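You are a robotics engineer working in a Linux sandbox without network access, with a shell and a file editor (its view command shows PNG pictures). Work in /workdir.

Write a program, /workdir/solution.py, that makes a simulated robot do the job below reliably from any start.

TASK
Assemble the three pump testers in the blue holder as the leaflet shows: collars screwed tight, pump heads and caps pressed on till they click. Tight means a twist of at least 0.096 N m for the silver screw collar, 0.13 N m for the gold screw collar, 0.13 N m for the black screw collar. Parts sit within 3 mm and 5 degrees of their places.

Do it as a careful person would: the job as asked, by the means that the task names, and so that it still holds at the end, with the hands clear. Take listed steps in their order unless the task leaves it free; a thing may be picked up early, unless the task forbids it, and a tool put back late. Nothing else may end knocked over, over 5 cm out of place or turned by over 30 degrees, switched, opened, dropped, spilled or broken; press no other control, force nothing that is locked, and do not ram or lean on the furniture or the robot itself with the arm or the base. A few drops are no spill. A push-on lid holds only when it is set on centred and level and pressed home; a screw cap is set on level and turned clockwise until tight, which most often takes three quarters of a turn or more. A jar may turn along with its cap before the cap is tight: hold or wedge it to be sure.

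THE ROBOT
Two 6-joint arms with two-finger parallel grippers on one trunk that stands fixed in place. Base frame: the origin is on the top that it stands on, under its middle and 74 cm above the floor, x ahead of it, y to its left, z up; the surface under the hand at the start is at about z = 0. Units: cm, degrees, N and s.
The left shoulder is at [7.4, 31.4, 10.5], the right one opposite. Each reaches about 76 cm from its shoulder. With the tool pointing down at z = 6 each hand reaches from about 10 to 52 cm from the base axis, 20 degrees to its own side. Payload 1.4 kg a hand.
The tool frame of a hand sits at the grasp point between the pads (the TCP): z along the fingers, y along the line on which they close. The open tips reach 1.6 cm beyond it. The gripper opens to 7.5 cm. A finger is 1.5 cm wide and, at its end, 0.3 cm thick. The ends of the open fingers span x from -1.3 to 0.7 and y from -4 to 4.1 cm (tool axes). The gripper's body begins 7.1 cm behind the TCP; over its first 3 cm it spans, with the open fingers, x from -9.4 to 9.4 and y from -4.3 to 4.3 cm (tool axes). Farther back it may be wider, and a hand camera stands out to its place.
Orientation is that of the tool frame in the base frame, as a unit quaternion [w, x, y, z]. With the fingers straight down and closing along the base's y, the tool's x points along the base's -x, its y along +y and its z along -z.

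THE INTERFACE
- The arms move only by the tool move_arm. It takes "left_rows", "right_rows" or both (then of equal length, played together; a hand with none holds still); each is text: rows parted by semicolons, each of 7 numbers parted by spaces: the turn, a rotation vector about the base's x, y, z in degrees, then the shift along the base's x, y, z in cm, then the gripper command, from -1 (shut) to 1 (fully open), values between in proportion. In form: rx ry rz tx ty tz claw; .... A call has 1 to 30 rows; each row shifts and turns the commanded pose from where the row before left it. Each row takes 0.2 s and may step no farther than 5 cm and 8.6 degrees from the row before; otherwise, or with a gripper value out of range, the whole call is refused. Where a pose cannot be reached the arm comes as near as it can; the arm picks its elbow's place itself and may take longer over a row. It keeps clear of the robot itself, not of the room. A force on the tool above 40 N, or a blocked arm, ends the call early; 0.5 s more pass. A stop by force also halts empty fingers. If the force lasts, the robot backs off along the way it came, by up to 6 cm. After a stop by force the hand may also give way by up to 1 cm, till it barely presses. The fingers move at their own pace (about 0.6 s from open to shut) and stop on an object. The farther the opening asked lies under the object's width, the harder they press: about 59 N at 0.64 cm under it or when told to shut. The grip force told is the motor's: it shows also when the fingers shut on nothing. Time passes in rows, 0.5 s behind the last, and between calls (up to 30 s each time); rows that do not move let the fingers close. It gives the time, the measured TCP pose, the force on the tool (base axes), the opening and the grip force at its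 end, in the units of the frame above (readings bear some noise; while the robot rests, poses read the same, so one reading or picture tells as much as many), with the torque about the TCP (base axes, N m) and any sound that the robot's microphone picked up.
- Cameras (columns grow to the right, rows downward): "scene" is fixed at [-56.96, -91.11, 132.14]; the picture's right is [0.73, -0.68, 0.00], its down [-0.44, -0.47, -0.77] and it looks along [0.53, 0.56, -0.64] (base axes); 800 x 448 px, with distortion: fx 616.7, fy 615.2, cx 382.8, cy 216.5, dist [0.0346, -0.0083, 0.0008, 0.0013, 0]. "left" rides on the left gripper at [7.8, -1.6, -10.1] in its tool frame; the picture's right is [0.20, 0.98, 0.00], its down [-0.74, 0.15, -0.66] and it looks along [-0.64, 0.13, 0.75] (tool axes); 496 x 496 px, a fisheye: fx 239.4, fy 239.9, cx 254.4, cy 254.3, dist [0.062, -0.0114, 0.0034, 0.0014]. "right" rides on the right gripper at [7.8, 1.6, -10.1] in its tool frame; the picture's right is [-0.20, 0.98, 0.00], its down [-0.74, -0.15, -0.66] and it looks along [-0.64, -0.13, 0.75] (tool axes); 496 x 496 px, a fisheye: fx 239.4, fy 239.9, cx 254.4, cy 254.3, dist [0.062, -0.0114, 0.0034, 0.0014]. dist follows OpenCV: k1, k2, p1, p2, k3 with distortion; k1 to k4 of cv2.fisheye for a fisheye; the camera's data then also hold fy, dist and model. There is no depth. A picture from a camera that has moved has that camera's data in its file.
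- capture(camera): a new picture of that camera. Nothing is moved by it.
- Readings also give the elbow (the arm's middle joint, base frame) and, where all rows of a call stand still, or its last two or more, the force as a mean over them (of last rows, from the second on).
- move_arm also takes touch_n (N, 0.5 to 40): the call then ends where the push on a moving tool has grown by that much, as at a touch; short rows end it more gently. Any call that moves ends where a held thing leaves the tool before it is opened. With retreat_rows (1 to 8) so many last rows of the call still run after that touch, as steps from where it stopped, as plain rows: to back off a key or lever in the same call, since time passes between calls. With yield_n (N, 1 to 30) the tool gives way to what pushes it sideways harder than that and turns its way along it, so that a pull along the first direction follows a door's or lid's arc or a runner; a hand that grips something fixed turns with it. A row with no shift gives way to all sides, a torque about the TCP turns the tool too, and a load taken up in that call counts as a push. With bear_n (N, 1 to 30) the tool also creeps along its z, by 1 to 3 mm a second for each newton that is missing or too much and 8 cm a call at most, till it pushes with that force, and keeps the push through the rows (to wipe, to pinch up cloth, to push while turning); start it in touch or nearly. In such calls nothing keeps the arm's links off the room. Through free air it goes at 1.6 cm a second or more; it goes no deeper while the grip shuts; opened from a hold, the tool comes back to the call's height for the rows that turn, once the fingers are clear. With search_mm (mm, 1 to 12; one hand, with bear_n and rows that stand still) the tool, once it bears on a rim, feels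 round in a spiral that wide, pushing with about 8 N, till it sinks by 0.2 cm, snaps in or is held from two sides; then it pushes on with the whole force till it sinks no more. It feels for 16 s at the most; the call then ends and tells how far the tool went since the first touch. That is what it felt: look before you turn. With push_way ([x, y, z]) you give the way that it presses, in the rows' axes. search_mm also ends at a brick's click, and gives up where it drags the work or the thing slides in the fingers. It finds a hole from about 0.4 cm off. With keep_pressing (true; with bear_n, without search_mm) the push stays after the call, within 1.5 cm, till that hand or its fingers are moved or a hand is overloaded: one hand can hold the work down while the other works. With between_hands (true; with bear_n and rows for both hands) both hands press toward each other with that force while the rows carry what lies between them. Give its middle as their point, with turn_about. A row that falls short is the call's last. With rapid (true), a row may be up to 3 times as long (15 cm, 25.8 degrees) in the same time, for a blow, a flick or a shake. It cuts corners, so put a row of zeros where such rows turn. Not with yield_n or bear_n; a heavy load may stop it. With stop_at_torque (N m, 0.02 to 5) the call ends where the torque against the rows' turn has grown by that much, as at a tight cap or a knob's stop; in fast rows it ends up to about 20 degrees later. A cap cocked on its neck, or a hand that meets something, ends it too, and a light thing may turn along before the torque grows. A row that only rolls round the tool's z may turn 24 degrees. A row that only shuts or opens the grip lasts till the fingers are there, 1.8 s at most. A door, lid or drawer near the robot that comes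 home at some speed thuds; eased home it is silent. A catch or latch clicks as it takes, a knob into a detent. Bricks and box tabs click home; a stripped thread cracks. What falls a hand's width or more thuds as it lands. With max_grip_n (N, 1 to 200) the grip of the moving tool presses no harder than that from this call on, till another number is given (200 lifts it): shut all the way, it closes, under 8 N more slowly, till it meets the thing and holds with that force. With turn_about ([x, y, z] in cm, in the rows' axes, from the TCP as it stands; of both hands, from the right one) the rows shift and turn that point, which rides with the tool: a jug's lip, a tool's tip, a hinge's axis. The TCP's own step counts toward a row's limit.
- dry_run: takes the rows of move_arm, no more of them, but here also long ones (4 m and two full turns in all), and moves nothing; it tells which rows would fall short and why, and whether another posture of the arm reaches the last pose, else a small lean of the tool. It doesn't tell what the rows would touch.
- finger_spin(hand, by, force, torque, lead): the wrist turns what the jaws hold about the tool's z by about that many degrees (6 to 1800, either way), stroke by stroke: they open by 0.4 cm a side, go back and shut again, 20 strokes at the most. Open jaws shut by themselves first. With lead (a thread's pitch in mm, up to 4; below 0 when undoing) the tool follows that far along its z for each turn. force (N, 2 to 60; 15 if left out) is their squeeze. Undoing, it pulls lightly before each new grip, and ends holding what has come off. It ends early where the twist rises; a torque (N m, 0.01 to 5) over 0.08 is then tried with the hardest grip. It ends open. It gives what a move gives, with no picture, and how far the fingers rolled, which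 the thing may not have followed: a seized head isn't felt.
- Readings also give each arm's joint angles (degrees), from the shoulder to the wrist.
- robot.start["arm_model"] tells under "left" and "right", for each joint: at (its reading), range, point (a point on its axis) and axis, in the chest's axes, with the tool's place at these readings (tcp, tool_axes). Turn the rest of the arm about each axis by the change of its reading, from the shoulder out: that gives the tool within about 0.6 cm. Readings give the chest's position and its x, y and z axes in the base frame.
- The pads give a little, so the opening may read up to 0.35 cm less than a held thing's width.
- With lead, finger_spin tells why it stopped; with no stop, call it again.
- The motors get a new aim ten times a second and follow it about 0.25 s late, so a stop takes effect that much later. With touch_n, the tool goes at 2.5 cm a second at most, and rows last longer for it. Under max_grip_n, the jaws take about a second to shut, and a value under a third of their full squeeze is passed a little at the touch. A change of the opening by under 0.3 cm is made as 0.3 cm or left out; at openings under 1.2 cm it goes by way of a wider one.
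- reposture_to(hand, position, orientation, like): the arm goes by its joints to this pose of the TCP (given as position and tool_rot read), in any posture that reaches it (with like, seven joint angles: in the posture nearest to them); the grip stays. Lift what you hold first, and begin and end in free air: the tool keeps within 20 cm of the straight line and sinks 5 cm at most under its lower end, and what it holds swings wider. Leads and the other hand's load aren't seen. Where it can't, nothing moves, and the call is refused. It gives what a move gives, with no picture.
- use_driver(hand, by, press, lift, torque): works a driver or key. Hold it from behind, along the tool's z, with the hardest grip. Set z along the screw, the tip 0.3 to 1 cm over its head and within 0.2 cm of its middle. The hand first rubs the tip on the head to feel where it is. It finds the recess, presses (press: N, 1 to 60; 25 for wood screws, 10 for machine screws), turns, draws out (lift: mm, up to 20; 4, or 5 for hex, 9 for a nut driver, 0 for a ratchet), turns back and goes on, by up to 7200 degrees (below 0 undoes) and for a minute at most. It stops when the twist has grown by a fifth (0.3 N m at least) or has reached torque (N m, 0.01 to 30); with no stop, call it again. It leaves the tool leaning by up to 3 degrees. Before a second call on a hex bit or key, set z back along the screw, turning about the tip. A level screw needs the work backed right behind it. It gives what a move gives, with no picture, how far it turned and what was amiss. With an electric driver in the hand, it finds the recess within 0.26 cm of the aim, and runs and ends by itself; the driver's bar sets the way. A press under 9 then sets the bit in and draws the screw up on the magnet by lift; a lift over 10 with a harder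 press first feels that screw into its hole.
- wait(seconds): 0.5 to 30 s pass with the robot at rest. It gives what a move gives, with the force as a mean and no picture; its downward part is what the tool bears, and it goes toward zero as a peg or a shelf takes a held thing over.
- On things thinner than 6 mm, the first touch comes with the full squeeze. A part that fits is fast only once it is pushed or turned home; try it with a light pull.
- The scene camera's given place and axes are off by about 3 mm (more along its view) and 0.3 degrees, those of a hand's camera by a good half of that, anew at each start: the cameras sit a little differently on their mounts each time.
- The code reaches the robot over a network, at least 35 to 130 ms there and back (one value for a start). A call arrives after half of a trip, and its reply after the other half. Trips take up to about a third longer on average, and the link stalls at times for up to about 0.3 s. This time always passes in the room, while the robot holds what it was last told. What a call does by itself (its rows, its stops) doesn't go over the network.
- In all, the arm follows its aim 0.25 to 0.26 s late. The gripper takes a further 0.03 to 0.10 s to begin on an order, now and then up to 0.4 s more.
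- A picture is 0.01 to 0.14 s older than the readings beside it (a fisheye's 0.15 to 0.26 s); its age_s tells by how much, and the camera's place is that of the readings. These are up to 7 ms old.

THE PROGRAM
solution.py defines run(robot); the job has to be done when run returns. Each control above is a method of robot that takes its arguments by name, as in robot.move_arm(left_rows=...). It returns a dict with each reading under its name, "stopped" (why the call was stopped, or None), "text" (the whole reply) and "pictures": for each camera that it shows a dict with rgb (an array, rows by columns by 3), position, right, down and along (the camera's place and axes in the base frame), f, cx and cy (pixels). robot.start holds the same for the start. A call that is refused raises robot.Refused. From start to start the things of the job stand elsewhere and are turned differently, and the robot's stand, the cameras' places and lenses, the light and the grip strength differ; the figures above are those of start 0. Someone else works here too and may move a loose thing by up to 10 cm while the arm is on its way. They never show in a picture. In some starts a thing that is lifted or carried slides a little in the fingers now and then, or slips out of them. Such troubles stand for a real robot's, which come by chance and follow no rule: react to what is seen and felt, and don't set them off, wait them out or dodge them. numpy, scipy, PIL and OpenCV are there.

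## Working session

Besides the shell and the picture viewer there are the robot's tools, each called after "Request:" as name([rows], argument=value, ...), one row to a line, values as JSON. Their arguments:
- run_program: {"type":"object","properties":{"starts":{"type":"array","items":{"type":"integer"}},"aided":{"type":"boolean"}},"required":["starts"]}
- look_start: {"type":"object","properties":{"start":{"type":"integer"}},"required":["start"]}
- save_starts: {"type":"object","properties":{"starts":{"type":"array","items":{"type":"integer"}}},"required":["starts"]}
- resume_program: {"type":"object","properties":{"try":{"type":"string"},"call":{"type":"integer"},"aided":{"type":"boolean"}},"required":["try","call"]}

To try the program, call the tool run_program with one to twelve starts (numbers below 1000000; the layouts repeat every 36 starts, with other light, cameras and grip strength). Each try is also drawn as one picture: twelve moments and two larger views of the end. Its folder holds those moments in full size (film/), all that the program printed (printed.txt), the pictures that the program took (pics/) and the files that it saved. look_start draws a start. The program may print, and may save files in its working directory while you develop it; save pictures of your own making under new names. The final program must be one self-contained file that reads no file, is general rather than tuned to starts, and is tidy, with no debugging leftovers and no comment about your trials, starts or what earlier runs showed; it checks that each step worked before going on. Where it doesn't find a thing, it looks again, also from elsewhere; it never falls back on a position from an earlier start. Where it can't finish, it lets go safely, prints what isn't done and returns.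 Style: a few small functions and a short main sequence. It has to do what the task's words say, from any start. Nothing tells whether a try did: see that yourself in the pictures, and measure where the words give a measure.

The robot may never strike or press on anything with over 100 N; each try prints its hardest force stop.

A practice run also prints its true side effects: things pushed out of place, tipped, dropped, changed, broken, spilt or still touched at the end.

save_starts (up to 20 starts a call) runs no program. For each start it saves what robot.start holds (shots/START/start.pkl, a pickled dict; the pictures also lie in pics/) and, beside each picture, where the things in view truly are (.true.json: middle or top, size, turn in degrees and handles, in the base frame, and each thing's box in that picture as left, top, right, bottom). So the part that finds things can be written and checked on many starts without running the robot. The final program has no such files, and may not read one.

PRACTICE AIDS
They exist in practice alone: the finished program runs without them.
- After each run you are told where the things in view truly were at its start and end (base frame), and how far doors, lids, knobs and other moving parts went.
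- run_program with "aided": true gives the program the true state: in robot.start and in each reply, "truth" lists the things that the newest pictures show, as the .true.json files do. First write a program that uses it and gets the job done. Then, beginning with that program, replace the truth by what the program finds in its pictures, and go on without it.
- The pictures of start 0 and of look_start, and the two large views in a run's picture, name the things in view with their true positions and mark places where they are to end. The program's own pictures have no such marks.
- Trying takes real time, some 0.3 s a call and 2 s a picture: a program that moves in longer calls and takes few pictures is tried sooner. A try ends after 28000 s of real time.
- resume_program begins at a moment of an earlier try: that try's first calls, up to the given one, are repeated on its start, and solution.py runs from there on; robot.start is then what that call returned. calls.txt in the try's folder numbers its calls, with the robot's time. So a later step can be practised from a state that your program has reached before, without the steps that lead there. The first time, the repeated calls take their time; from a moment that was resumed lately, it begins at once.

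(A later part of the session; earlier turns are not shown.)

```bash
cd /workdir; cat src/g_skills.py src/h_main.py
```

```text
# ---------------------------------------------------------------- taking a part

SQUEEZE = {"bottle": 35, "pump": 45, "collar": 55, "head": 55, "cap": 15}


def locate(cell, part, view):
    """Corrects a part's place from a close picture; tells whether the picture shows it."""
    hiding = cell.furniture() + cell.part_solids([part])
    reach = 1.5 if part.on_table else 0.7
    ranges, steps = [reach * MOTIONS[0], reach * MOTIONS[1]], [25, 25]
    if part.kind == "bottle" or abs(part.R[2, 2]) < 0.5:
        ranges, steps = ranges + [20 * DEG * MOTIONS[5]], steps + [9]
    seen, score = fit(part, view, ranges, steps, hiding)
    if score + 0.45 * paint_fit(seen, view) < 0.36:
        return False
    part.go(seen)
    orient(cell, part, [view])
    return True


def hover(cell, part, move, height):
    """Takes the open fingers over a part; gives the tool's pose for the grasp."""
    p, R = tool_pose(part, move.grasp, move.spin, move.pitch)
    cell.tried.append((str(part), move.arm, p, R))
    move.arm.opening = move.grasp[1] + PLAY
    cell.go(move.arm, p + height * UP, R)
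    return p, R


def approach(cell, part, move):
    """Brings the open fingers round a part; gives the picture from just above, and whether it showed the part."""
    arm, height = move.arm, min(part.rise, 5)
    planned = hover(cell, part, move, height)
    view = arm.look()
    if not (seen := locate(cell, part, view)) and part.on_table:
        raise part.lost("is not where it was")
    p, R = tool_pose(part, move.grasp, move.spin, move.pitch)
    if norm(p - planned[0]) > 1.2 or norm(log(R @ planned[1].T)) > 15 * DEG:
        raise Trouble(f"the {part} lies otherwise than thought")
    arm.settle(p + height * UP, R, 0.3, 2)
    arm.settle(p, R, 0.12, 5)
    if norm(arm.miss(p, R)[:3]) > 0.5:
        raise Trouble(f"the fingers are held up on their way to the {part}")
    return view, seen


def measure_hold(cell, arm, part, before):
    """Sees how a part sits in the fingers; the picture from before the grasp helps to tell the depth."""
    view = arm.look()
    p, R = arm.pose()
    level, across = unit(np.cross(UP, R[:, 1])), R[:, 1]
    centred = part.moved(sideways(across * ((p - part.middle) @ across)))
    seen = fit(centred, view, [sideways(0.45 * level), sideways(0.12 * across)], (13, 3), cell.furniture())[0]
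    along = (seen.p - centred.p) @ level
    slopes = [ray @ level / ray[2] for ray in p + R @ GRIP - [before.t, view.t]]
    best, up = np.linalg.lstsq([[1, -slopes[0]], [1, -slopes[1]], [0, 0.75]], [0, along, 0], rcond=None)[0]
    part.go(seen.moved(sideways((best - along) * level + up * UP)))
    arm.hold(part)


def pick(cell, part, move):
    """Grips a part and lifts it clear."""
    arm, rise = move.arm, part.rise
    view, seen = approach(cell, part, move)
    across = tool_pose(part, move.grasp, move.spin, move.pitch)[1][:, 1]
    arm.grip(0, SQUEEZE[part.kind])
    if not -0.5 < arm.width - move.grasp[1] < 0.2:
        raise Trouble(f"the fingers do not hold the {part}") if seen else part.lost("is gone", fell=True)
    if not part.engaged:
        part.go(part.moved(np.r_[0, 0, 0, np.cross(across, arm.pose()[1][:, 1])]))
        measure_hold(cell, arm, part, view)
        arm.shift(rise * UP)


def check_hold(cell, arm, view):
    """Sees whether the part has slid or swung in the fingers, and notes it if so."""
    part, (p, R) = arm.part, arm.pose()
    hiding = cell.part_solids([part])
    swing = np.r_[np.cross(R[:, 1], part.middle - p - R @ GRIP), R[:, 1]]
    slide = 2.5 if part.kind == "bottle" else 1.2
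    near = fit(part, view, [sideways(0.08 * R[:, 1]), 0.15 * MOTIONS[2], 1.5 * DEG * swing], (3, 5, 3), hiding)[1]
    seen, score = fit(part, view, [slide * MOTIONS[2], 24 * DEG * swing], (41, 25), hiding)
    if score < max(1.15 * near + 0.03, 0.28):
        return False
    part.go(seen)
    arm.hold(part)
    return True


# ---------------------------------------------------------------- seating a part

REST = {"bottle": 0, "pump": 0, "collar": 0.6, "head": 0.1, "cap": 0.1}  # above its seat, before it is fastened
HOPS = sorted(grid(range(-5, 6), range(-2, 3)) @ [(1, 0), (0.5, 0.87)], key=lambda hop: norm(hop * vec(1, 1.4)))[:23]
SLANT = {"bottle": 1.0, "collar": 0.8, "head": 0.45, "cap": 1.0}  # of the line of sight, along which the camera errs
SCREWING_SQUEEZE = 21  # the fingers slip before the thread can come to harm


def as_seen(cell, view, part):
    """A part that is fixed to the holder, moved to where a picture shows the holder to be."""
    nudge, edges = fit_holder(cell, view, np.repeat([0.3 * DEG, 0.2], 3))
    Rc, t = nudged(view, nudge * (len(edges) > 25))
    return Part(part.kind, part.tester, view.t + view.R @ Rc.T @ (part.p - t), part.R)


def carry(cell, arm, goal):
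    """Takes the held part over a goal; gives the goal, spun to suit the hold."""
    for _ in range(3):
        score, spun = placing(cell, arm, goal)
        if score <= 0:
            raise Trouble(f"no room to put the {goal} down as it is held")
        cell.go(arm, *arm.bringing(spun, goal.rise))
        if not check_hold(cell, arm, arm.look()):
            return spun
    raise Trouble(f"the {goal} does not stay still in the fingers")


def height_over(arm, goal):
    return (arm.part.p - goal.p)[2]


def lower(arm, goal, floor):
    """Lowers the held part over a goal till it rests on something or gets to a floor; gives its height."""
    height, before = height_over(arm, goal), np.inf
    while floor < height < before - 0.25:
        arm.line(*arm.bringing(goal, max(height - 0.6, floor - 0.3)), 0.25, 0, FADE[4:])
        height, before = height_over(arm, goal), height
    return height


def beside(arm, goal, along, across):
    """A goal shifted toward the hand's camera and along the line on which the fingers close."""
    closing = arm.bringing(goal)[1][:, 1]
    return goal.moved(sideways(along * np.cross(UP, closing) + across * closing))


def room_over(cell, arm, goal, height):
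    p, R = arm.bringing(goal, height)
    return hold_room(cell, arm, goal, p[None], R[None], arm.width, 0.5)[0]


def gauge(cell, arm, goal):
    """The goal as it is seen from close by, at the height felt by touching the held part down beside the opening."""
    aside, height = goal.ledge()
    arm.settle(*arm.bringing(goal, height + 0.9), 0.3, 2)
    seen = as_seen(cell, arm.look(), goal)
    ledge = max((beside(arm, seen, 0, way * aside) for way in (1, -1)), key=lambda spot: room_over(cell, arm, spot, height))
    arm.settle(*arm.bringing(ledge, height + 0.9), 0.15, 2)
    error = lower(arm, ledge, height - 1) - height
    arm.line(*arm.bringing(ledge, height + error + 0.6), fade=[0])
    error *= error > -1
    return beside(arm, seen.moved(sideways(error * UP)), np.clip(SLANT[goal.kind] * error, -0.5, 0.5) - 0.1, 0)


def peck(arm, goal, gate, drop):
    """Lowers the held part gently from just above an edge."""
    arm.settle(*arm.bringing(goal, gate + 0.25 + drop / 3), 0.1, 2)
    lower(arm, goal, gate - 0.7 * drop)


def feel_in(cell, arm, goal, gate, drop, play):
    """Gets the held part past an edge, trying ever farther to the side; gives the goal as it was felt."""
    for k, hop in enumerate(hop for hop in HOPS if play * norm(hop) < 1.1):
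        aim = beside(arm, goal, *play * hop)
        peck(arm, aim, gate, drop)
        if height_over(arm, aim) < gate - drop / 2 or k % 4 == 1:
            check_hold(cell, arm, arm.look())
        if height_over(arm, aim) < gate - drop / 2:
            return aim
        if room_over(cell, arm, goal, gate) <= 0:
            raise Trouble(f"the {goal} has tilted in the fingers")
        arm.line(*arm.bringing(aim, gate + 0.25 + drop / 3), fade=[0])
    raise Trouble(f"the {goal} does not go in")


def insert(cell, arm, goal):
    """Lowers the held part till it rests in its seat."""
    rest = REST[goal.kind]
    cell.tried.append((str(goal), arm, *arm.bringing(goal)))
    arm.grip(0, max(SQUEEZE[goal.kind], 36))
    seen = gauge(cell, arm, goal) if goal.kind != "pump" else None
    for gate in goal.gates():
        if goal.kind == "pump":
            arm.settle(*arm.bringing(goal, gate[0] + 0.9), 0.3, 2)
            seen = as_seen(cell, arm.look(), goal)
        felt = feel_in(cell, arm, seen, *gate)
    if lower(arm, felt, rest - 0.5) > rest + 0.45:
        arm.line(*arm.bringing(felt, rest), 0.5, 8)
    if height_over(arm, felt) > rest + 0.9:
        raise Trouble(f"the {goal} does not go all the way down")


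def press(arm, part):
    """Pushes the gripped part down harder and harder till it clicks."""
    p, R = arm.pose()
    for force in range(6, 46, 3):
        if arm.clicked or arm.push(vec(*p[:2], arm.pose()[0][2]), R, force):
            break
    if not arm.clicked:
        raise Trouble(f"the {part} does not click")


def stroke(arm, axis, p, R, start, end, twist):
    """Turns the gripped collar clockwise; gives the angle reached, and whether the collar withstands the twist."""
    angle, width, firm, wary = start, arm.width, 0, 0
    while angle > end + DEG and firm < 3 and arm.width > width - 0.3:
        ahead = max(angle - (4 if wary else 20) * DEG, end)
        arm.orbit(axis, p, R, angle, ahead, 2.5)
        angle, lag = ahead, (arm.aim - arm.motors - arm.bias)[5] * STIFFNESS[5]
        wary = 6 if min(lag, arm.moment[2]) > 0.17 else max(wary - 1, 0)
        firm += min(lag, arm.moment[2]) > twist
    return angle, firm >= 2


def screw(cell, arm, collar):
    """Turns the gripped collar, stroke by stroke, till it is tight; a stop that comes early is tried again."""
    (p, R), axis, width = arm.pose(), collar.p, collar.tester.collar
    angles = np.arange(-240, 241, 5) * DEG
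    T = turn(2, angles)
    blocked = angles[hold_room(cell, arm, collar, axis + T @ (p - axis), T @ R, width, 0.6) < 0.4]
    last, first = blocked[blocked < 0].max() + 5 * DEG, blocked[blocked > 0].min() - 5 * DEG
    start, stops, limit = 0.0, 0, collar.turned + 1300 * DEG
    while collar.turned < limit and first - last > 30 * DEG:
        arm.grip(0, SCREWING_SQUEEZE + np.clip(collar.turned - 14.5, 0, 6))
        if not -0.5 < arm.width - width < 0.2:
            raise Trouble(f"the fingers do not hold the {collar}")
        end, tight = stroke(arm, axis, p, R, start, last, 0.1 + 1.4 * collar.tester.twist)
        sunk = 0.3 / (2 * np.pi) * np.diff(np.minimum(collar.turned + vec(0, start - end), 4 * np.pi))[0]
        collar.turned, p, stops = collar.turned + start - end, p - sunk * UP, tight * (stops + 1)
        if stops > (0 if collar.turned > 650 * DEG else 2):
            return
        arm.push(*arm.pose(), 0)
        arm.grip(width + PLAY)
        arm.orbit(axis, p, R, end, start := first)
        arm.settle(axis + turn(2, first) @ (p - axis), turn(2, first) @ R, 0.12, 3)
    raise Trouble(f"the {collar} does not get tight")


def release(arm, part):
    """Eases off, opens the fingers and draws them up off the part."""
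    arm.push(*arm.pose(), 0)
    arm.grip(arm.width + PLAY)
    arm.shift(min(part.rise, 4) * UP)


def shows(cell, part, arm=None, tries=4):
    """Whether a part shows at its place in the holder or the rack, if need be from other sides."""
    for k in range(tries):
        if k or arm is None:
            move = direct_move(cell, part)
            hover(cell, part, move, min(part.rise, 4))
            arm = move.arm
        view = arm.look()
        ranges, hiding = [0.6 * MOTIONS[2], sideways(0.2 * view.R[:, 0])], cell.furniture() + cell.part_solids([part])
        seen, score = fit(as_seen(cell, view, part), view, ranges, (13, 5), hiding)
        if score > 0.26 and score + 0.45 * paint_fit(seen, view) > 0.37:
            return True
    return False


def seat(cell, arm, part):
    """Brings the gripped part to its seat and fastens it there."""
    goal, arm.clicked = part.seated(cell), False
    if not part.engaged:
        insert(cell, arm, carry(cell, arm, goal))
    arm.part, part.engaged = None, True
    if part.kind == "collar":
        screw(cell, arm, part)
    elif part.kind in SNAP_FORCE:
        press(arm, part)
    part.go(goal)
    part.done = True
    release(arm, part)
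    if not shows(cell, part, arm):
        raise part.lost("does not show at its seat", fell=True)


def set_down(cell, arm, spot):
    """Stands or lays the held part on the table, or hangs a pump back in its rack."""
    part, spot = arm.part, carry(cell, arm, spot)
    if spot.on_table:
        arm.settle(*arm.bringing(spot, 0.6), 0.15, 3)
        lower(arm, spot, -1.5)
        spot = part.resting(part.middle, spot.R)
    else:
        insert(cell, arm, spot)
    release(arm, spot)
    part.go(spot)


# ---------------------------------------------------------------- the job

def explore(cell):
    """Calibrates both arms on the holder, then finds the leaflet and the parts."""
    find_holder(cell)
    for arm in cell.arms:
        calibrate_arm(cell, arm)
        survey(cell, arm, table_points(cell, arm), cell.views)
    for view in cell.views:
        edges = fit_holder(cell, view, np.repeat([0.5 * DEG, 0.3], 3))[1]
        view.edges = edges if len(edges) > 100 else []
    calibrate(cell, matching_rays(cell.views))
    find_leaflet(cell)
    for part in cell.parts:
        if part.kind == "pump":
            part.go(part.racked(cell))
    find_parts(cell, [part for part in cell.parts if part.p is None], cell.views)
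    cell.unknown_height = 0


def fell_home(cell, part):
    """Whether a part that slipped out over its seat, or over the rack, has dropped in there."""
    seat, was = part.seated(cell), part.last_seen
    for home in [seat] + [part.racked(cell)] * (part.kind == "pump"):
        if part.fell and norm((was - home.p)[:2]) < 2 and abs(was[2] - home.middle[2]) > 0.001:
            part.go(home)
            if shows(cell, part, tries=2):
                part.engaged = home is seat
                return True
            part.p = None
    return False


def search(cell, part):
    """Looks for a lost part, first round where it was and then all over the table."""
    cell.unknown_height = part.tester.height + 0.4 if part.kind == "bottle" else 4
    views = []
    for radius in (13, 25, 200):
        for arm in sorted(cell.arms, key=lambda arm: norm(arm.shoulder - part.last_seen) if part.last_seen is not None else 0):
            points = table_points(cell, arm)
            if part.last_seen is not None:
                points = points[norm((points - part.last_seen)[:, :2]) < radius]
            if len(points) > 8:
                survey(cell, arm, points, views)
        find_parts(cell, [part], views, part.fell or radius > 13)
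        if part.p is not None:
            height, cell.unknown_height = cell.unknown_height, 0
            if hold_scores(cell, part).max() > 0:
                return
            part.p, cell.unknown_height = None, height
    raise Hopeless(f"the {part} is not to be found")


def back_off(cell):
    """After a trouble: lifts the working hand clear, and puts down what it holds."""
    for arm in cell.arms:
        if arm.is_parked:
            continue
        arm.push(*arm.pose(), 0)
        if not arm.part and arm.opening == 0:
            arm.grip(max(arm.width, 2) + PLAY)
        p, R = arm.pose()
        rises = np.arange(0.5, arm.part.seated(cell).rise + 1 if arm.part else 5, 0.5)
        rises = rises[arm.slack(inverse(arm.shoulder, p + rises[:, None] * UP, R)) > 0]
        if len(rises):
            arm.shift(rises.max() * UP)
        if part := arm.part:
            check_hold(cell, arm, arm.look())
            spots = [part.racked(cell)] if part.kind == "pump" else free_spots(cell, part)
            set_down(cell, arm, max(spots, key=lambda spot: placing(cell, arm, spot)[0]))


def next_move(cell, parts):
    """Makes one carry toward getting the parts of a step seated."""
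    for part in cell.parts:
        if part.p is None and not fell_home(cell, part):
            search(cell, part)
    early = hemmed_in(cell) if not any(part.done for part in cell.parts) else None
    part, move = early or choose(cell, parts)
    pick(cell, part, move)
    if move.goal.on_table:
        set_down(cell, move.arm, move.goal)
    else:
        seat(cell, move.arm, part)


def assemble(cell):
    """Works through the leaflet's steps, and tries again where something goes wrong."""
    troubled = False
    for _ in range(45):
        if not (left := [part for part in cell.parts if not part.done]):
            return
        try:
            if troubled:
                back_off(cell)
            troubled = False
            next_move(cell, [part for part in left if part.kind == left[0].kind])
        except Trouble as trouble:
            print(f"Trying again: {trouble}.")
            troubled = True
    raise Hopeless("too many tries")


def wind_up(cell):
    """Puts down what is still held, and parks both arms."""
    for _ in range(3):
        try:
            back_off(cell)
            for arm in cell.arms:
                cell.park(arm)
            return
        except Trouble as trouble:
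            print(f"While clearing the hands: {trouble}.")


def run(robot):
    cell = Cell(robot)
    cell.parts = [Part(kind, tester) for kind in KINDS for tester in TESTERS]
    try:
        explore(cell)
        assemble(cell)
    except (Trouble, Hopeless) as trouble:
        print(f"Stopping: {trouble}.")
    wind_up(cell)
    left = [str(part) for part in cell.parts if not part.done]
    print("Not done: " + ", ".join(left) if left else "All three testers are assembled.")
```

```bash
cd /workdir; cat tr.py; cat dev_solution.py; cat p3.py p4.py; cat build.sh
```

```text
"""dev tracing of core"""
import sys,time,pickle,copy,traceback,io
import numpy as np, core, dv, aid
from core import *
np.set_printoptions(linewidth=200,suppress=True,precision=2)
G=dict(cell=None,robot=None,shots=[],out=None)
def P(*a):
    r=G['robot']
    if G['out'] is None: G['out']=open('trace.txt','w')
    print(f'[{r.n} {r.clock:.0f}]',*a,file=G['out'],flush=True)
def B(*a):
    P(*a); print(f'[{G["robot"].n} {G["robot"].clock:.0f}]',*a,flush=True)
def caller(k=2): return sys._getframe(k).f_code.co_name
def off():
    T=G['robot'].truth; c=G['cell']
    if 'off' not in G and 'short dip tube pump' in T and c.leaflet is not None: G['off']=aid.true_holder(T)-c.holder*vec(1,1,0)
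    return G.get('off',np.zeros(3))
def terr(part,R=None):
    x=G['robot'].truth.get(aid.name(part))
    if not x or part.p is None: return ''
    d=np.array(x['centre'])-off()-part.middle
    s=f'T-B {d}'
    if R is not None: s+=f' (along {d@unit(np.cross(UP,R[:,1])):.2f} across {d@R[:,1]:.2f})'
    return s+f' tilt {x["tilt"]}/{np.degrees(np.arccos(np.clip(part.R[2,2],-1,1))):.0f}'+(' OLD' if x['n']<G['robot'].n-1 else '')
def wrap(owner,name,after=None,before=None):
    if 'db' in sys.modules: return
    f=getattr(owner,name)
    def g(*a,**k):
        c=caller()
        if before: before(c,*a,**k)
        r=f(*a,**k)
        if after: after(c,r,*a,**k)
        return r
    setattr(owner,name,g)
def light(cell):
    c=copy.copy(cell); c.views=[]; b=io.BytesIO(); dv.P(b).dump(c); return b.getvalue()
def a_look(c,v,arm):
    v.n=G['robot'].n
    G['shots'].append(dict(n=v.n,caller=c,cell=light(G['cell']),arm=arm.name,view={k:x for k,x in v.__dict__.items() if k not in('rgb','arm')},truth=copy.deepcopy(G['robot'].truth),off=off(),part=G.get('part')))
    P('look',c,arm.name)
wrap(Arm,'look',a_look)
FIT=core.fit
def a_fit(c,r,part,view,ranges,steps,hiding=()):
    if c in('orient',) or not hasattr(view,'n'): return
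    R=view.arm.pose()[1]; d=r[0].middle-part.middle
    P(f'  fit {c} {part} score {r[1]:.2f} paint {paint_fit(r[0],view):.2f} moved {d} rot {log(r[0].R@part.R.T)/DEG}',terr(r[0],R))
wrap(core,'fit',a_fit)
wrap(core,'orient',lambda c,r,cell,part,views:part.kind in('bottle','cap') and P(f'  orient {part} {part.sureness:.1f}'))
wrap(Arm,'settle',lambda c,r,arm,p,R,*a:P(f'   settle {c} {p} miss {arm.miss(p,R)[:3]} rot {arm.miss(p,R)[3:]/DEG} lines {G.pop("lines",0)} bias {arm.bias/DEG}'))
def a_line(c,r,arm,p,R,pace=0,force=0,*a,**k):
    if c=='settle': G['lines']=G.get('lines',0)+1
    elif c!='lower': P(f'   line {c} {p} f {force} miss {arm.miss(p,R)[:3]} rot {arm.miss(p,R)[3:]/DEG} F {arm.force} w {arm.width}',arm.reply.get('heard',''))
wrap(Arm,'line',a_line)
wrap(Arm,'push',lambda c,r,arm,p,R,force:P(f'   push {c} f {force} at {arm.pose()[0]} miss {arm.miss(p,R)[:3]} rot {arm.miss(p,R)[3:]/DEG} F {arm.force} w {arm.width}',arm.reply.get('heard','')))
wrap(Arm,'travel',lambda c,r,arm,p,R,s:P(f'   travel {arm.name} {p} miss {arm.miss(p,R)[:3]} q {arm.motors/DEG}'))
wrap(Arm,'grip',lambda c,r,arm,*a:P(f'   grip {c} {a} w {arm.width} f {arm.reply[arm.name+"_finger_force"]}'))
def a_orbit(c,r,arm,axis,p,R,a,b,force=0,**o):
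    T=turn(2,b); m=arm.miss(axis+T@(p-axis),T@R)
    P(f'    orbit {b/DEG:.0f} lag {(arm.aim-arm.motors-arm.bias)[5]*10:.2f} Mz {arm.moment[2]:.2f} miss {m[:3]} rot {m[3:]/DEG} F {arm.force} w {arm.width}')
wrap(Arm,'orbit',a_orbit)
def a_seen(c,r,cell,view,part):
    e=core.fit_holder(cell,view,np.repeat([0.3*DEG,0.2],3))[1]
    R=view.arm.pose()[1]; L=np.array([unit(np.cross(UP,R[:,1])),R[:,1],UP]); extra=''
    if 0:
        b=[x for x in cell.parts if x.kind=='bottle' and x.tester is part.tester][0]; b=b.placed(r.p-part.p,np.eye(3))
        f,sc=FIT(b,view,[sideways(0.4*L[0]),sideways(0.4*L[1])],(9,9),cell.furniture()+[s for x in cell.parts if x.tester is part.tester and x.kind==part.kind for s in x.solids()])
        extra=f'bottlefit {L@(f.p-b.p)} {sc:.2f}'
    G['as_seen']=r
    P(f'  as_seen {c} shift {L@(r.p-part.p)} edges {len(e)}',extra)
wrap(core,'as_seen',a_seen)
def b_pick(c,cell,part,m):
    G['part']=cell.parts.index(part); G['hops']=0; G['t']=G['robot'].clock
    n=G['robot'].n; dv.save(dict(cell=light(cell),n=n,truth=G['robot'].truth,off=off()),f'ck_{n}.pkl'); save()
    P(f'PICK {part} {m.arm.name} at {part.middle} grasp {part.grasps().index(m.grasp)} pitch {m.pitch/DEG:.0f} spin {m.spin/DEG:.0f} score {m.score:.2f}','RELAY '+str(m.goal.middle) if m.goal.on_table else '',terr(part))
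wrap(core,'pick',before=b_pick)
def rel(arm):
    part=arm.part; x=G['robot'].truth.get(aid.name(part))
    if not x: return ''
    R=arm.pose()[1]; L=np.array([unit(np.cross(UP,R[:,1])),R[:,1],UP])
    return f'TRUE {L@(np.array(x["centre"])-off()-part.seated(G["cell"]).middle)} tilt {x["tilt"]}'+(' OLD' if x['n']<G['robot'].n-1 else '')
def off_of(arm,goal):
    R=arm.pose()[1]; d=arm.part.p-goal.p
    return np.array([unit(np.cross(UP,R[:,1])),R[:,1],UP])@d
def a_peck(c,r,arm,goal,gate,drop):
    d=off_of(arm,goal); ok=d[2]<gate-drop/2; G['hops']+=not ok
    P(f'  PECK {goal} gate {gate:.2f} -> {d[2]-gate:.2f} {ok} at {off_of(arm,G["seen"])[:2]}',rel(arm))
wrap(core,'peck',a_peck)
wrap(core,'feel_in',before=lambda c,cell,arm,goal,*a:G.update(seen=goal))
def a_gauge(c,r,cell,arm,goal):
    G['e']=(r.p-G['as_seen'].p)[2]; P(f'  GAUGE {goal} e {G["e"]:.2f}',rel(arm))
wrap(core,'gauge',a_gauge)
def a_insert(c,r,cell,arm,goal):
    P(f'  INSERTED {goal} {arm.name} e {G.pop("e",0):.2f} at {off_of(arm,G["as_seen"])} hops {G["hops"]}',rel(arm))
wrap(core,'insert',a_insert)
wrap(core,'lower',lambda c,r,arm,goal,floor:P(f'   lower {c} -> {r:.2f} at {off_of(arm,goal)} F {arm.force}',rel(arm)))
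wrap(core,'measure_hold',lambda c,r,cell,arm,part,b:P(f'  HOLD {part} held {arm.held.p}',terr(part,arm.pose()[1])))
wrap(core,'check_hold',lambda c,r,*a:r and P('  SLID'))
def a_seat(c,r,cell,arm,part):
    P(f'DONE {part} hops {G["hops"]} time {G["robot"].clock-G["t"]:.0f}',terr(part))
    G.setdefault('sum',[]).append(f'{part.tester.bottle[0]}{part.kind[:2]}{G["hops"]}')
wrap(core,'seat',a_seat)
wrap(core,'search',before=lambda c,cell,part:P('SEARCH',part),after=lambda c,r,cell,part:P('FOUND',part,part.middle,terr(part)))
def a_explore(c,r,cell):
    P('holder',cell.holder,'off',off(),'leaflet',cell.leaflet,len(cell.views))
    for p in cell.parts: P('  ',p,None if p.p is None else p.middle,terr(p),'%.1f'%p.sureness)
wrap(core,'explore',a_explore)
wrap(Cell,'__init__',lambda c,r,cell,robot:G.update(cell=cell))
class Abort(Exception): pass
def cprint(*a):
    B(*a); G['troubles']=G.get('troubles',0)+a[0].startswith('Trying')
    if G['troubles']>G.get('most',6) or G['robot'].clock>2600: raise Abort
if 'db' not in sys.modules: core.print=cprint
def save(): pickle.dump(G['shots'],open('shots.pkl','wb'))
def guard(f):
    def run(robot):
        robot=G['robot']=dv.Spy(robot); robot.say=P; t=time.process_time()
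        try: f(robot)
        except Abort: B('DEV ABORT')
        except Exception: traceback.print_exc(file=sys.stdout)
        finally: dv.dump(robot); save(); B(*G.get('sum',[]),'cpu %.0f'%(time.process_time()-t))
    return run
def unlight(b,robot=None):
    class U(pickle.Unpickler):
        def persistent_load(s,i): return robot
    return U(io.BytesIO(b)).load()
def resume(path,robot):
    d=dv.load(path); robot.n=d['n']; robot.truth=d['truth']; G['off']=d['off']; G['cell']=unlight(d['cell'],robot); return G['cell']
import sys;sys.path.insert(0,'/workdir')
import core,tr
run=tr.guard(core.run)
import db,sys,glob,pickle
from db import *
from core import *
import aid
np.set_printoptions(precision=2,suppress=True,linewidth=200)
rows=[]
st=np.linspace(-4,4,33)*DEG
for run in sys.argv[1:]:
    for s in db.load(run,['gauge']):
        cell,part,v=s['cell'],s['p'],db.pix(s); arm=v.arm
        if part.kind=='pump': continue
        Th,x=db.tpos(s)
        if x['tilt']>5: continue
        goal=part.seated(cell); seen=as_seen(cell,v,goal); shift=seen.p-goal.p
        R=arm.pose()[1]; L=np.array([unit(np.cross(UP,R[:,1])),R[:,1],UP]); 
        own={p.kind:p for p in cell.parts if p.tester is part.tester}
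        if part.kind=='bottle': continue
        Tt=db.tpos(s,own['pump' if part.kind=='collar' else 'collar'])[0]; Tt[2]=goal.middle[2]
        err=L@((Th-Tt)-(part.middle-seen.middle))
        pivot=vec(*seen.p[:2],HOLDER_TOP+shift[2])
        turns=np.cross(UP,grid(st,st)@L[:2])
        sc={}
        for k,p in own.items():
            if p.done:
                q=p.placed(shift,np.eye(3))
                sc[k]=edge_fit(q,v,np.c_[np.cross(turns,q.middle-pivot),turns],cell.furniture()+cell.part_solids([p])).reshape(33,33)
        slope=(L[0]@(v.t-part.p))/(v.t-part.p)[2]
        rows.append(dict(kind=part.kind,name=str(part),run=run,err=err,sc=sc,h=goal.p[2]+goal.ledge()[1]-HOLDER_TOP,slope=slope,arm=arm.name))
pickle.dump(rows,open(f'p3_{sys.argv[1]}.pkl','wb'))
import pickle,glob,numpy as np
np.set_printoptions(precision=2,suppress=True,linewidth=200)
rows=sum((pickle.load(open(f,'rb')) for f in glob.glob('p3_*.pkl')),[])
st=np.linspace(-4,4,33)*np.pi/180
def reg(y,X,names):
    X=np.c_[np.array(X).T,np.ones(len(y))]; c=np.linalg.lstsq(X,y,rcond=None)[0]; r=y-X@c
    return f'{names} {c} resid %.3f max %.2f'%(np.sqrt((r**2).sum()/(len(y)-len(c))),abs(r).max())
for kind in('collar','head','cap'):
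    R=[r for r in rows if r['kind']==kind]; err=np.array([r['err'] for r in R]); sl=np.clip([r['slope'] for r in R],0,1.2)
    for use in (['bottle','pump','collar','head'],['pump','collar','head'],['pump','head'],['collar']):
        if not any(k in R[0]['sc'] for k in use): continue
        d=[]
        for r in R:
            S=sum(v for k,v in r['sc'].items() if k in use)-0.02*(st[:,None]**2+st**2)/np.radians(2)**2; i,j=np.unravel_index(S.argmax(),S.shape); d.append((st[i]*r['h'],st[j]*r['h']))
        d=np.array(d)
        print(kind,len(R),use,'\n    ',reg(err[:,1],[d[:,1]],'across'),'|',reg(err[:,0],[err[:,2]*sl,d[:,0]],'along'))
cd /workdir; cat src/[a-z]_*.py > core.py
```

```bash
cd /workdir; ls runs; cat p6.py; for s in 52 72; do echo == $s; grep -E "push press|DONE.*(head|cap)|PICK.*(head|cap)" runs/031_start$s/trace.txt | cut -c1-170 | awk '/push press/{last=$0; next} {if(last)print last; last=""; print}' ; done
```

```text
003_start0
004_start17
004_start8
005_start0
005_start19
005_start27
005_start33
005_start6
005_start8
006_start19
006_start33
006_start8
007_start8
008_start8
009_start8
010_start8
011_start8
012_start8
013_start8
014_start8
015_start8
016_start1
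016_start13
016_start15
016_start2
016_start20
016_start25
016_start3
016_start31
016_start32
016_start4
016_start5
016_start7
017_start1
017_start19
017_start8
018_start19
018_start8
019_start19
019_start8
020_start20
020_start8
021_start20
022_start19
022_start8
023_start19
023_start8
024_start19
025_start19
026_start8
027_start42
027_start44
027_start62
027_start67
028_start67
029_start67
030_start37
030_start62
031_start42
031_start46
031_start52
031_start62
031_start67
031_start72
import pickle,sys
from core import *
np.set_printoptions(precision=1,suppress=True,linewidth=200)
class A(Arm):
    def __init__(s,name): s.name=name; s.side=SIDE[name]; s.nominal=vec(6,30*s.side,10.5); s.clicked=False
for run in sys.argv[1:]:
    L=pickle.load(open(f'runs/{run}/log.pkl','rb'))
    for name in SIDE:
        a=A(name); pose=None; last=None
        for c in L:
            if c['name']=='capture': continue
            rows=c['args'].get(name+'_rows'); prev=getattr(a,'motors',None)
            a.read(c['r'])
            if pose is None: pose=forward(a.nominal,a.motors); continue
            if not rows: continue
            p,R=pose; rr=np.array([r.split() for r in rows.split(';')],float)
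            for r in rr: p=p+r[3:6]; R=exp(r[:3]*DEG)@R
            pose=p,R; stop=c['r']['stopped'] or 'out of reach' in c['r']['text']
            m=prev if stop else a.motors
            pm,Rm=forward(a.nominal,m); aim=inverse(a.nominal,*pose)
            line=f"{run} {name} {c['n']} dev {norm(p-pm):.1f} {norm(log(R@Rm.T))/DEG:.1f} dq {(aim-m)/DEG} F {a.force[2]} rows {len(rr)} {c['r'].get('heard','')} {str(c['r']['stopped'])[:60]}"
            if stop: print(last); print(line); break
            if 'snap' in str(c['r'].get('heard')): print(line)
            last=line
== 52
[95 139] PICK cleanser cap right at [37.5  10.11  1.74] grasp 2 pitch 90 spin 338 score 0.17 RELAY [ 17.18 -20.18   1.74] T-B [-0.07 -0.1   0.06] tilt 90/90
[861 1461] PICK serum head left at [21.75 44.11  0.8 ] grasp 0 pitch 15 spin 0 score 0.99  T-B [-0.22  0.1   0.  ] tilt 0/0
[898 1520]    push press f 27 at [31.47 16.25 11.82] miss [ 0.29 -0.01  0.29] rot [-0.34 -0.87  0.1 ] F [ 0.2 -0.4 23.7] w 1.34 snap
[903 1526] DONE serum head hops 0 time 66 T-B [-0.01 -0.1   0.  ] tilt 0/0
[903 1526] PICK foundation head left at [26.5  56.61  0.8 ] grasp 0 pitch 15 spin 0 score 0.99  T-B [-0.17  0.2   0.  ] tilt 0/0
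[951 1606]    push press f 24 at [31.6   8.21 13.3 ] miss [ 0.27 -0.06  0.26] rot [-0.45 -0.57  0.11] F [ 1.8 -0.3 22.4] w 1.5 snap
[956 1611] DONE foundation head hops 2 time 85 T-B [0. 0. 0.] tilt 0/0
[956 1611] PICK cleanser head right at [20.25  7.61  0.8 ] grasp 0 pitch 15 spin 0 score 0.99  T-B [-0.02  0.    0.  ] tilt 0/0
[992 1672]    push press f 24 at [31.59 -1.2  14.19] miss [0.32 0.19 0.29] rot [ 0.8  -0.76 -0.27] F [-0.8  0.1 22.6] w 1.66 snap
[997 1678] DONE cleanser head hops 0 time 66 T-B [ 0.01 -0.    0.  ] tilt 0/0
[997 1678] PICK cleanser cap right at [ 17.19 -20.18   1.74] grasp 0 pitch 55 spin 315 score 0.95  T-B [ 0.04 -0.31 -0.04] tilt 90/90
[1042 1756]    push press f 18 at [31.62 -0.93 14.45] miss [-0.12 -0.23 -1.09] rot [-1.33  0.88  0.16] F [-0.1 -0.8  1.8] w 3.36 
[1045 1761] PICK cleanser cap left at [32.15 -0.72 12.79] grasp 0 pitch 55 spin 165 score 1.00  T-B [-0.32 -0.18  0.11] tilt 0/1
[1060 1792]    push press f 24 at [31.74 -0.07 12.66] miss [ 0.22 -0.51  1.1 ] rot [-2.54 -0.86 -0.36] F [ 2.2 -1.2 20.3] w 3.36 snap
[1065 1799] DONE cleanser cap hops 0 time 38 T-B [0.01 0.1  0.  ] tilt 0/0
[1065 1799] PICK serum cap left at [19.   19.36  1.45] grasp 0 pitch -60 spin 172 score 0.54  T-B [-0.07 -0.05 -0.05] tilt 90/90
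[1110 1879]    push press f 18 at [31.51 16.79 11.71] miss [ 0.17 -0.17  0.16] rot [-0.85 -0.85 -0.27] F [ 0.1  2.7 19.7] w 2.75 snap
[1115 1886] DONE serum cap hops 0 time 87 T-B [-0.01 -0.1   0.  ] tilt 0/0
[1115 1886] PICK foundation cap right at [14.75  5.86  1.59] grasp 0 pitch -95 spin 180 score 0.60 RELAY [ 27.44 -20.47   1.59] T-B [0.08 0.15 0.01] tilt 90/90
[1141 1957] PICK foundation cap right at [ 27.68 -21.51   1.59] grasp 0 pitch 55 spin 0 score 0.95  T-B [ 0.25 -0.69  0.01] tilt 90/90
[1153 1986] PICK foundation cap right at [ 28.04 -22.26   1.59] grasp 0 pitch 70 spin 0 score 0.73  T-B [-0.71 -0.24  0.01] tilt 90/90
[1215 2101]    push press f 15 at [31.05  7.56 12.24] miss [ 0.21 -0.08  0.14] rot [ 1.1  -0.7  -0.67] F [-2.5 -1.  17.3] w 3.04 snap
[1220 2108] DONE foundation cap hops 4 time 123 T-B [0. 0. 0.] tilt 0/0
== 72
[98 142] PICK foundation cap left at [37.25 29.11  1.59] grasp 2 pitch -90 spin 210 score 0.26 RELAY [17.67 -1.76  1.59] T-B [ 0.02 -0.15  0.01] tilt 90/90
[118 210] PICK cleanser cap left at [37.75 17.36  1.74] grasp 2 pitch -90 spin 195 score 0.35 RELAY [24.22 43.96  1.74] T-B [ 0.02 -0.1   0.06] tilt 90/90
[743 1240] PICK serum head left at [16.25 20.61  0.8 ] grasp 0 pitch 15 spin 0 score 0.99  T-B [ 0.22 -0.15  0.  ] tilt 0/0
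[780 1296]    push press f 27 at [30.97 26.45 11.56] miss [ 0.45 -0.02  0.12] rot [ 0.24 -1.36  0.01] F [ 3.2 -0.9 27.1] w 1.36 snap
[785 1302] DONE serum head hops 0 time 62 T-B [0.01 0.   0.  ] tilt 0/0
[785 1302] PICK foundation head left at [14.75 15.61  0.8 ] grasp 0 pitch 15 spin 0 score 0.99  T-B [0.12 0.05 0.  ] tilt 0/0
[822 1356]    push press f 24 at [31.15 17.95 12.93] miss [ 0.32 -0.07  0.28] rot [-0.3  -1.07  0.16] F [ 1.5  0.1 22.4] w 1.54 snap
[827 1362] DONE foundation head hops 0 time 60 T-B [0. 0. 0.] tilt 0/0
[827 1362] PICK cleanser head left at [12.5  45.61  0.8 ] grasp 0 pitch 15 spin 0 score 0.99  T-B [ 0.27 -0.45  0.  ] tilt 0/0
[861 1414]    push press f 21 at [31.42  9.48 14.3 ] miss [ 0.19 -0.05  0.13] rot [-0.44 -0.6  -0.07] F [ 0.9 -1.7 19.7] w 1.67 snap
[866 1420] DONE cleanser head hops 0 time 58 T-B [-0.01 -0.    0.  ] tilt 0/0
[866 1420] PICK serum cap left at [21.75 54.11  1.45] grasp 0 pitch 55 spin 0 score 0.95  T-B [ 0.12 -0.05 -0.05] tilt 90/90
[912 1501]    push press f 24 at [30.51 26.97 11.22] miss [ 0.64 -0.01  0.14] rot [-0.07 -2.32 -0.77] F [ 2.1  1.7 27.4] w 2.79 snap
[917 1508] DONE serum cap hops 0 time 88 T-B [0.01 0.   0.  ] tilt 0/0
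[917 1508] PICK foundation cap right at [17.48 -1.9   1.59] grasp 0 pitch 55 spin 22 score 0.95  T-B [-0.71 -0.14  0.01] tilt 90/90
[1060 1773]    push press f 15 at [31.22 17.37 13.38] miss [-0.18 -0.31 -0.83] rot [-1.72  0.95  0.37] F [-0.6 -0.3  0.1] w 3.04 
[1063 1776] PICK foundation cap left at [31.54 17.57 11.58] grasp 0 pitch 55 spin 0 score 1.00  T-B [-0.17  0.39 -0.08] tilt 0/1
[1075 1801]    push press f 18 at [30.21 17.57 12.07] miss [0.44 0.11 0.56] rot [ 0.13 -1.68  0.59] F [ 0.9  0.5 15.5] w 3.12 snap
[1080 1808] DONE foundation cap hops 0 time 32 T-B [0. 0. 0.] tilt 0/0
[1080 1808] PICK cleanser cap left at [24.28 43.87  1.74] grasp 0 pitch 65 spin 7 score 0.86  T-B [-0.01 -0.11  0.06] tilt 90/90
[1124 1888]    push press f 15 at [31.01 10.3  13.75] miss [ 0.22 -0.32  0.27] rot [-0.65 -1.57 -0.51] F [ 1.3 -0.8 15. ] w 3.32 snap
[1129 1894] DONE cleanser cap hops 0 time 86 T-B [-0.01 -0.    0.  ] tilt 0/0
```

```bash
cd /workdir; python3 p6.py 031_start52 031_start72 031_start67 031_start42 031_start46 031_start62 030_start37 030_start62 2>&1 | cut -c1-230; grep -E "push press" runs/031_start52/trace.txt | sed -n 20,34p | cut -c1-170
```

```text
031_start52 left 898 dev 5.7 11.9 dq [0.7 5.1 5.9 0.9 0.6 0.2] F 23.7 rows 1 snap None
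031_start52 left 951 dev 5.6 10.8 dq [0.8 5.2 5.5 0.2 0.5 0.3] F 22.4 rows 1 snap None
031_start52 left 1060 dev 9.5 19.6 dq [  1.    6.    5.1   4.5 -12.4   0.7] F 20.3 rows 2 snap None
031_start52 left 1110 dev 8.1 18.8 dq [  0.8   5.3   3.1   1.9 -16.3   1.3] F 19.7 rows 2 snap None
031_start52 right 992 dev 6.9 14.2 dq [-0.   4.9  6.5  2.8 -0.2 -0. ] F 22.6 rows 1 snap None
031_start52 right 1041 dev 11.5 22.2 dq [ 0.4  2.7  6.1 13.4 -0.8  0.1] F 15.6 rows 3  None
031_start52 right 1042 dev 14.1 27.1 dq [ 0.4  3.7  7.9 15.5 -1.1  0.1] F 1.8 rows 3  stopped in row 3 (right hand): the arm was blocked; the comm
031_start72 left 780 dev 5.9 14.3 dq [0.1 4.4 5.3 4.5 1.  0.2] F 27.1 rows 2 snap None
031_start72 left 822 dev 4.7 11.4 dq [0.2 4.3 4.2 2.8 0.6 0.1] F 22.4 rows 1 snap None
031_start72 left 861 dev 4.8 11.0 dq [ 0.1  4.2  4.2  2.5 -0.1 -0.3] F 19.7 rows 1 snap None
031_start72 left 912 dev 9.5 22.5 dq [  0.1   3.4   6.3   9.  -12.5  -0.1] F 27.4 rows 2 snap None
031_start72 left 1075 dev 7.4 17.6 dq [ 0.1  2.9  4.   8.9  8.4 -0.5] F 15.5 rows 2 snap None
031_start72 left 1124 dev 8.4 19.3 dq [-0.5  2.8  4.5 10.5 -6.2 -0.8] F 15.0 rows 3 snap None
031_start72 right 1059 dev 9.8 18.8 dq [-0.3  4.3  3.  11.3 -2.3 -0.4] F 10.0 rows 3  None
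031_start72 right 1060 dev 12.5 23.7 dq [-0.3  5.5  4.3 13.6 -2.9 -0.4] F 0.1 rows 3  stopped in row 3 (right hand): the arm was blocked; the comm
031_start67 left 775 dev 2.5 6.6 dq [-0.2  2.5  1.8  2.3 -0.1  0.3] F 13.6 rows 1 snap None
031_start67 left 813 dev 2.1 5.5 dq [-0.1  2.4  1.7  1.4 -0.6  0.3] F 13.8 rows 1 snap None
031_start67 left 868 dev 12.5 30.4 dq [ 0.4  7.8  5.8 -1.6 27.9  0.3] F 38.0 rows 2  None
031_start67 left 869 dev 13.5 32.9 dq [ 0.4  8.4  6.4 -1.9 30.2  0.3] F 1.7 rows 2  stopped in row 2 (left hand): the force on the tool passed i
031_start42 left 743 dev 4.5 10.2 dq [0.2 2.5 4.5 3.1 0.5 0.7] F 17.8 rows 1 snap None
031_start46 left 978 dev 4.7 10.5 dq [1.1 5.1 4.2 1.1 0.9 0.5] F 21.7 rows 1 snap None
031_start46 left 1029 dev 7.0 14.4 dq [0.9 7.  4.9 2.5 0.9 0.1] F 23.5 rows 2 snap None
031_start46 left 1149 dev 13.3 28.5 dq [-0.1  7.5  6.4 -8.6 28.1  0. ] F 37.2 rows 2  None
031_start46 left 1150 dev 14.4 30.9 dq [-0.1  8.2  7.2 -9.6 30.4  0. ] F 4.4 rows 2  stopped in row 2 (left hand): the force on the tool passed i
031_start62 left 720 dev 4.2 9.9 dq [0.8 3.2 3.6 3.5 0.2 1.3] F 17.1 rows 1 snap None
031_start62 left 931 dev 11.4 27.6 dq [ 0.9  7.2  9.1 11.2  0.9  1.8] F 38.2 rows 2  None
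031_start62 left 932 dev 12.3 30.1 dq [ 0.9  7.9  9.8 12.3  0.9  1.8] F 4.3 rows 2  stopped in row 2 (left hand): the force on the tool passed i
030_start37 left 757 dev 5.0 12.0 dq [ 0.7  5.1  4.6  2.3 -2.1  1.1] F 27.8 rows 1 snap None
030_start37 left 799 dev 4.0 10.3 dq [0.7 4.2 2.8 3.1 0.  1. ] F 19.2 rows 1 snap None
030_start37 left 851 dev 3.7 9.7 dq [0.7 4.1 2.2 3.2 0.4 1.2] F 18.1 rows 1 snap None
030_start37 left 954 dev 6.3 14.1 dq [ 3.2  2.3  2.7 10.8 -1.2  2.9] F 10.4 rows 3 snap None
030_start37 left 1026 dev 4.6 10.5 dq [3.1 2.8 1.4 7.8 0.4 2.8] F 7.1 rows 3  None
030_start37 left 1027 dev 6.5 14.5 dq [ 3.1  3.3  2.9  9.6 -0.5  2.9] F 10.3 rows 3  None
030_start37 right 902 dev 12.8 26.5 dq [-0.2  5.8  4.8 15.5  5.2 -0.4] F 17.4 rows 3  None
030_start37 right 903 dev 15.1 31.1 dq [-0.2  6.9  6.2 17.6  6.1 -0.4] F 4.7 rows 3 snap stopped in row 3 (right hand): the arm was blocked; the comm
030_start62 left 720 dev 3.7 10.3 dq [0.1 4.8 2.  3.5 0.1 0.1] F 14.1 rows 1 snap None
030_start62 left 762 dev 6.5 16.8 dq [ 0.6  7.   3.8  6.1 -0.1  0.5] F 25.4 rows 2 snap None
030_start62 left 768 dev 1.0 2.3 dq [-0.8  0.   0.3 -2.1  1.9 -1.6] F 0.3 rows 13  None
030_start62 left 771 dev 1.2 2.3 dq [-1.4  0.2  0.2 -2.2  2.1 -2.1] F 0.5 rows 9  None
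030_start62 right 975 dev 10.8 20.6 dq [ 0.1  4.5  5.1 10.3 -5.3  0.1] F 16.1 rows 3 snap None
[990 1670]    push press f 18 at [31.81 -1.07 14.53] miss [0.1  0.06 0.05] rot [ 0.18 -0.24 -0.04] F [ 0.1  1.4 18. ] w 1.66 
[991 1671]    push press f 21 at [31.72 -1.12 14.48] miss [0.19 0.11 0.05] rot [ 0.39 -0.45 -0.09] F [-1.6 -0.6 19.8] w 1.66 
[992 1672]    push press f 24 at [31.59 -1.2  14.19] miss [0.32 0.19 0.29] rot [ 0.8  -0.76 -0.27] F [-0.8  0.1 22.6] w 1.66 snap
[1038 1751]    push press f 6 at [31.41 -1.22 14.11] miss [0.1  0.06 0.18] rot [ 0.23 -0.3  -0.14] F [0.6 2.  6.9] w 3.36 
[1039 1752]    push press f 9 at [31.37 -1.26 14.  ] miss [0.14 0.1  0.13] rot [ 0.53 -0.42 -0.22] F [-0.5  0.1  9.2] w 3.36 
[1040 1754]    push press f 12 at [31.24 -1.34 13.81] miss [0.27 0.19 0.2 ] rot [ 0.9  -0.74 -0.34] F [ 0.   0.3 12.3] w 3.36 
[1041 1755]    push press f 15 at [31.19 -1.32 13.38] miss [0.32 0.17 0.45] rot [ 1.28 -1.1  -0.46] F [ 0.3  1.2 15.6] w 3.36 
[1042 1756]    push press f 18 at [31.62 -0.93 14.45] miss [-0.12 -0.23 -1.09] rot [-1.33  0.88  0.16] F [-0.1 -0.8  1.8] w 3.36 
[1054 1786]    push press f 6 at [31.92 -0.51 14.17] miss [ 0.03 -0.06  0.16] rot [-0.38  0.04  0.11] F [ 0.7 -0.3  4.6] w 3.39 
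[1055 1787]    push press f 9 at [31.98 -0.41 14.11] miss [-0.03 -0.15  0.07] rot [-0.55  0.07 -0.1 ] F [ 2.1 -1.  11.1] w 3.36 
[1056 1788]    push press f 12 at [32.   -0.36 14.04] miss [-0.05 -0.2   0.08] rot [-0.68  0.08 -0.17] F [-0.8  0.5 11.1] w 3.36 
[1057 1789]    push press f 15 at [31.97 -0.36 14.01] miss [-0.02 -0.21  0.05] rot [-0.79  0.07 -0.14] F [ 1.4  0.  16. ] w 3.36 
[1058 1790]    push press f 18 at [31.83 -0.38 13.93] miss [ 0.12 -0.18  0.09] rot [-1.01 -0.11 -0.04] F [-0.3  0.1 17.6] w 3.36 
[1059 1791]    push press f 21 at [31.82 -0.2  13.73] miss [ 0.13 -0.37  0.21] rot [-1.29 -0.39 -0.31] F [ 1.  -0.4 20.3] w 3.36 
[1060 1792]    push press f 24 at [31.74 -0.07 12.66] miss [ 0.22 -0.51  1.1 ] rot [-2.54 -0.86 -0.36] F [ 2.2 -1.2 20.3] w 3.36 snap
```

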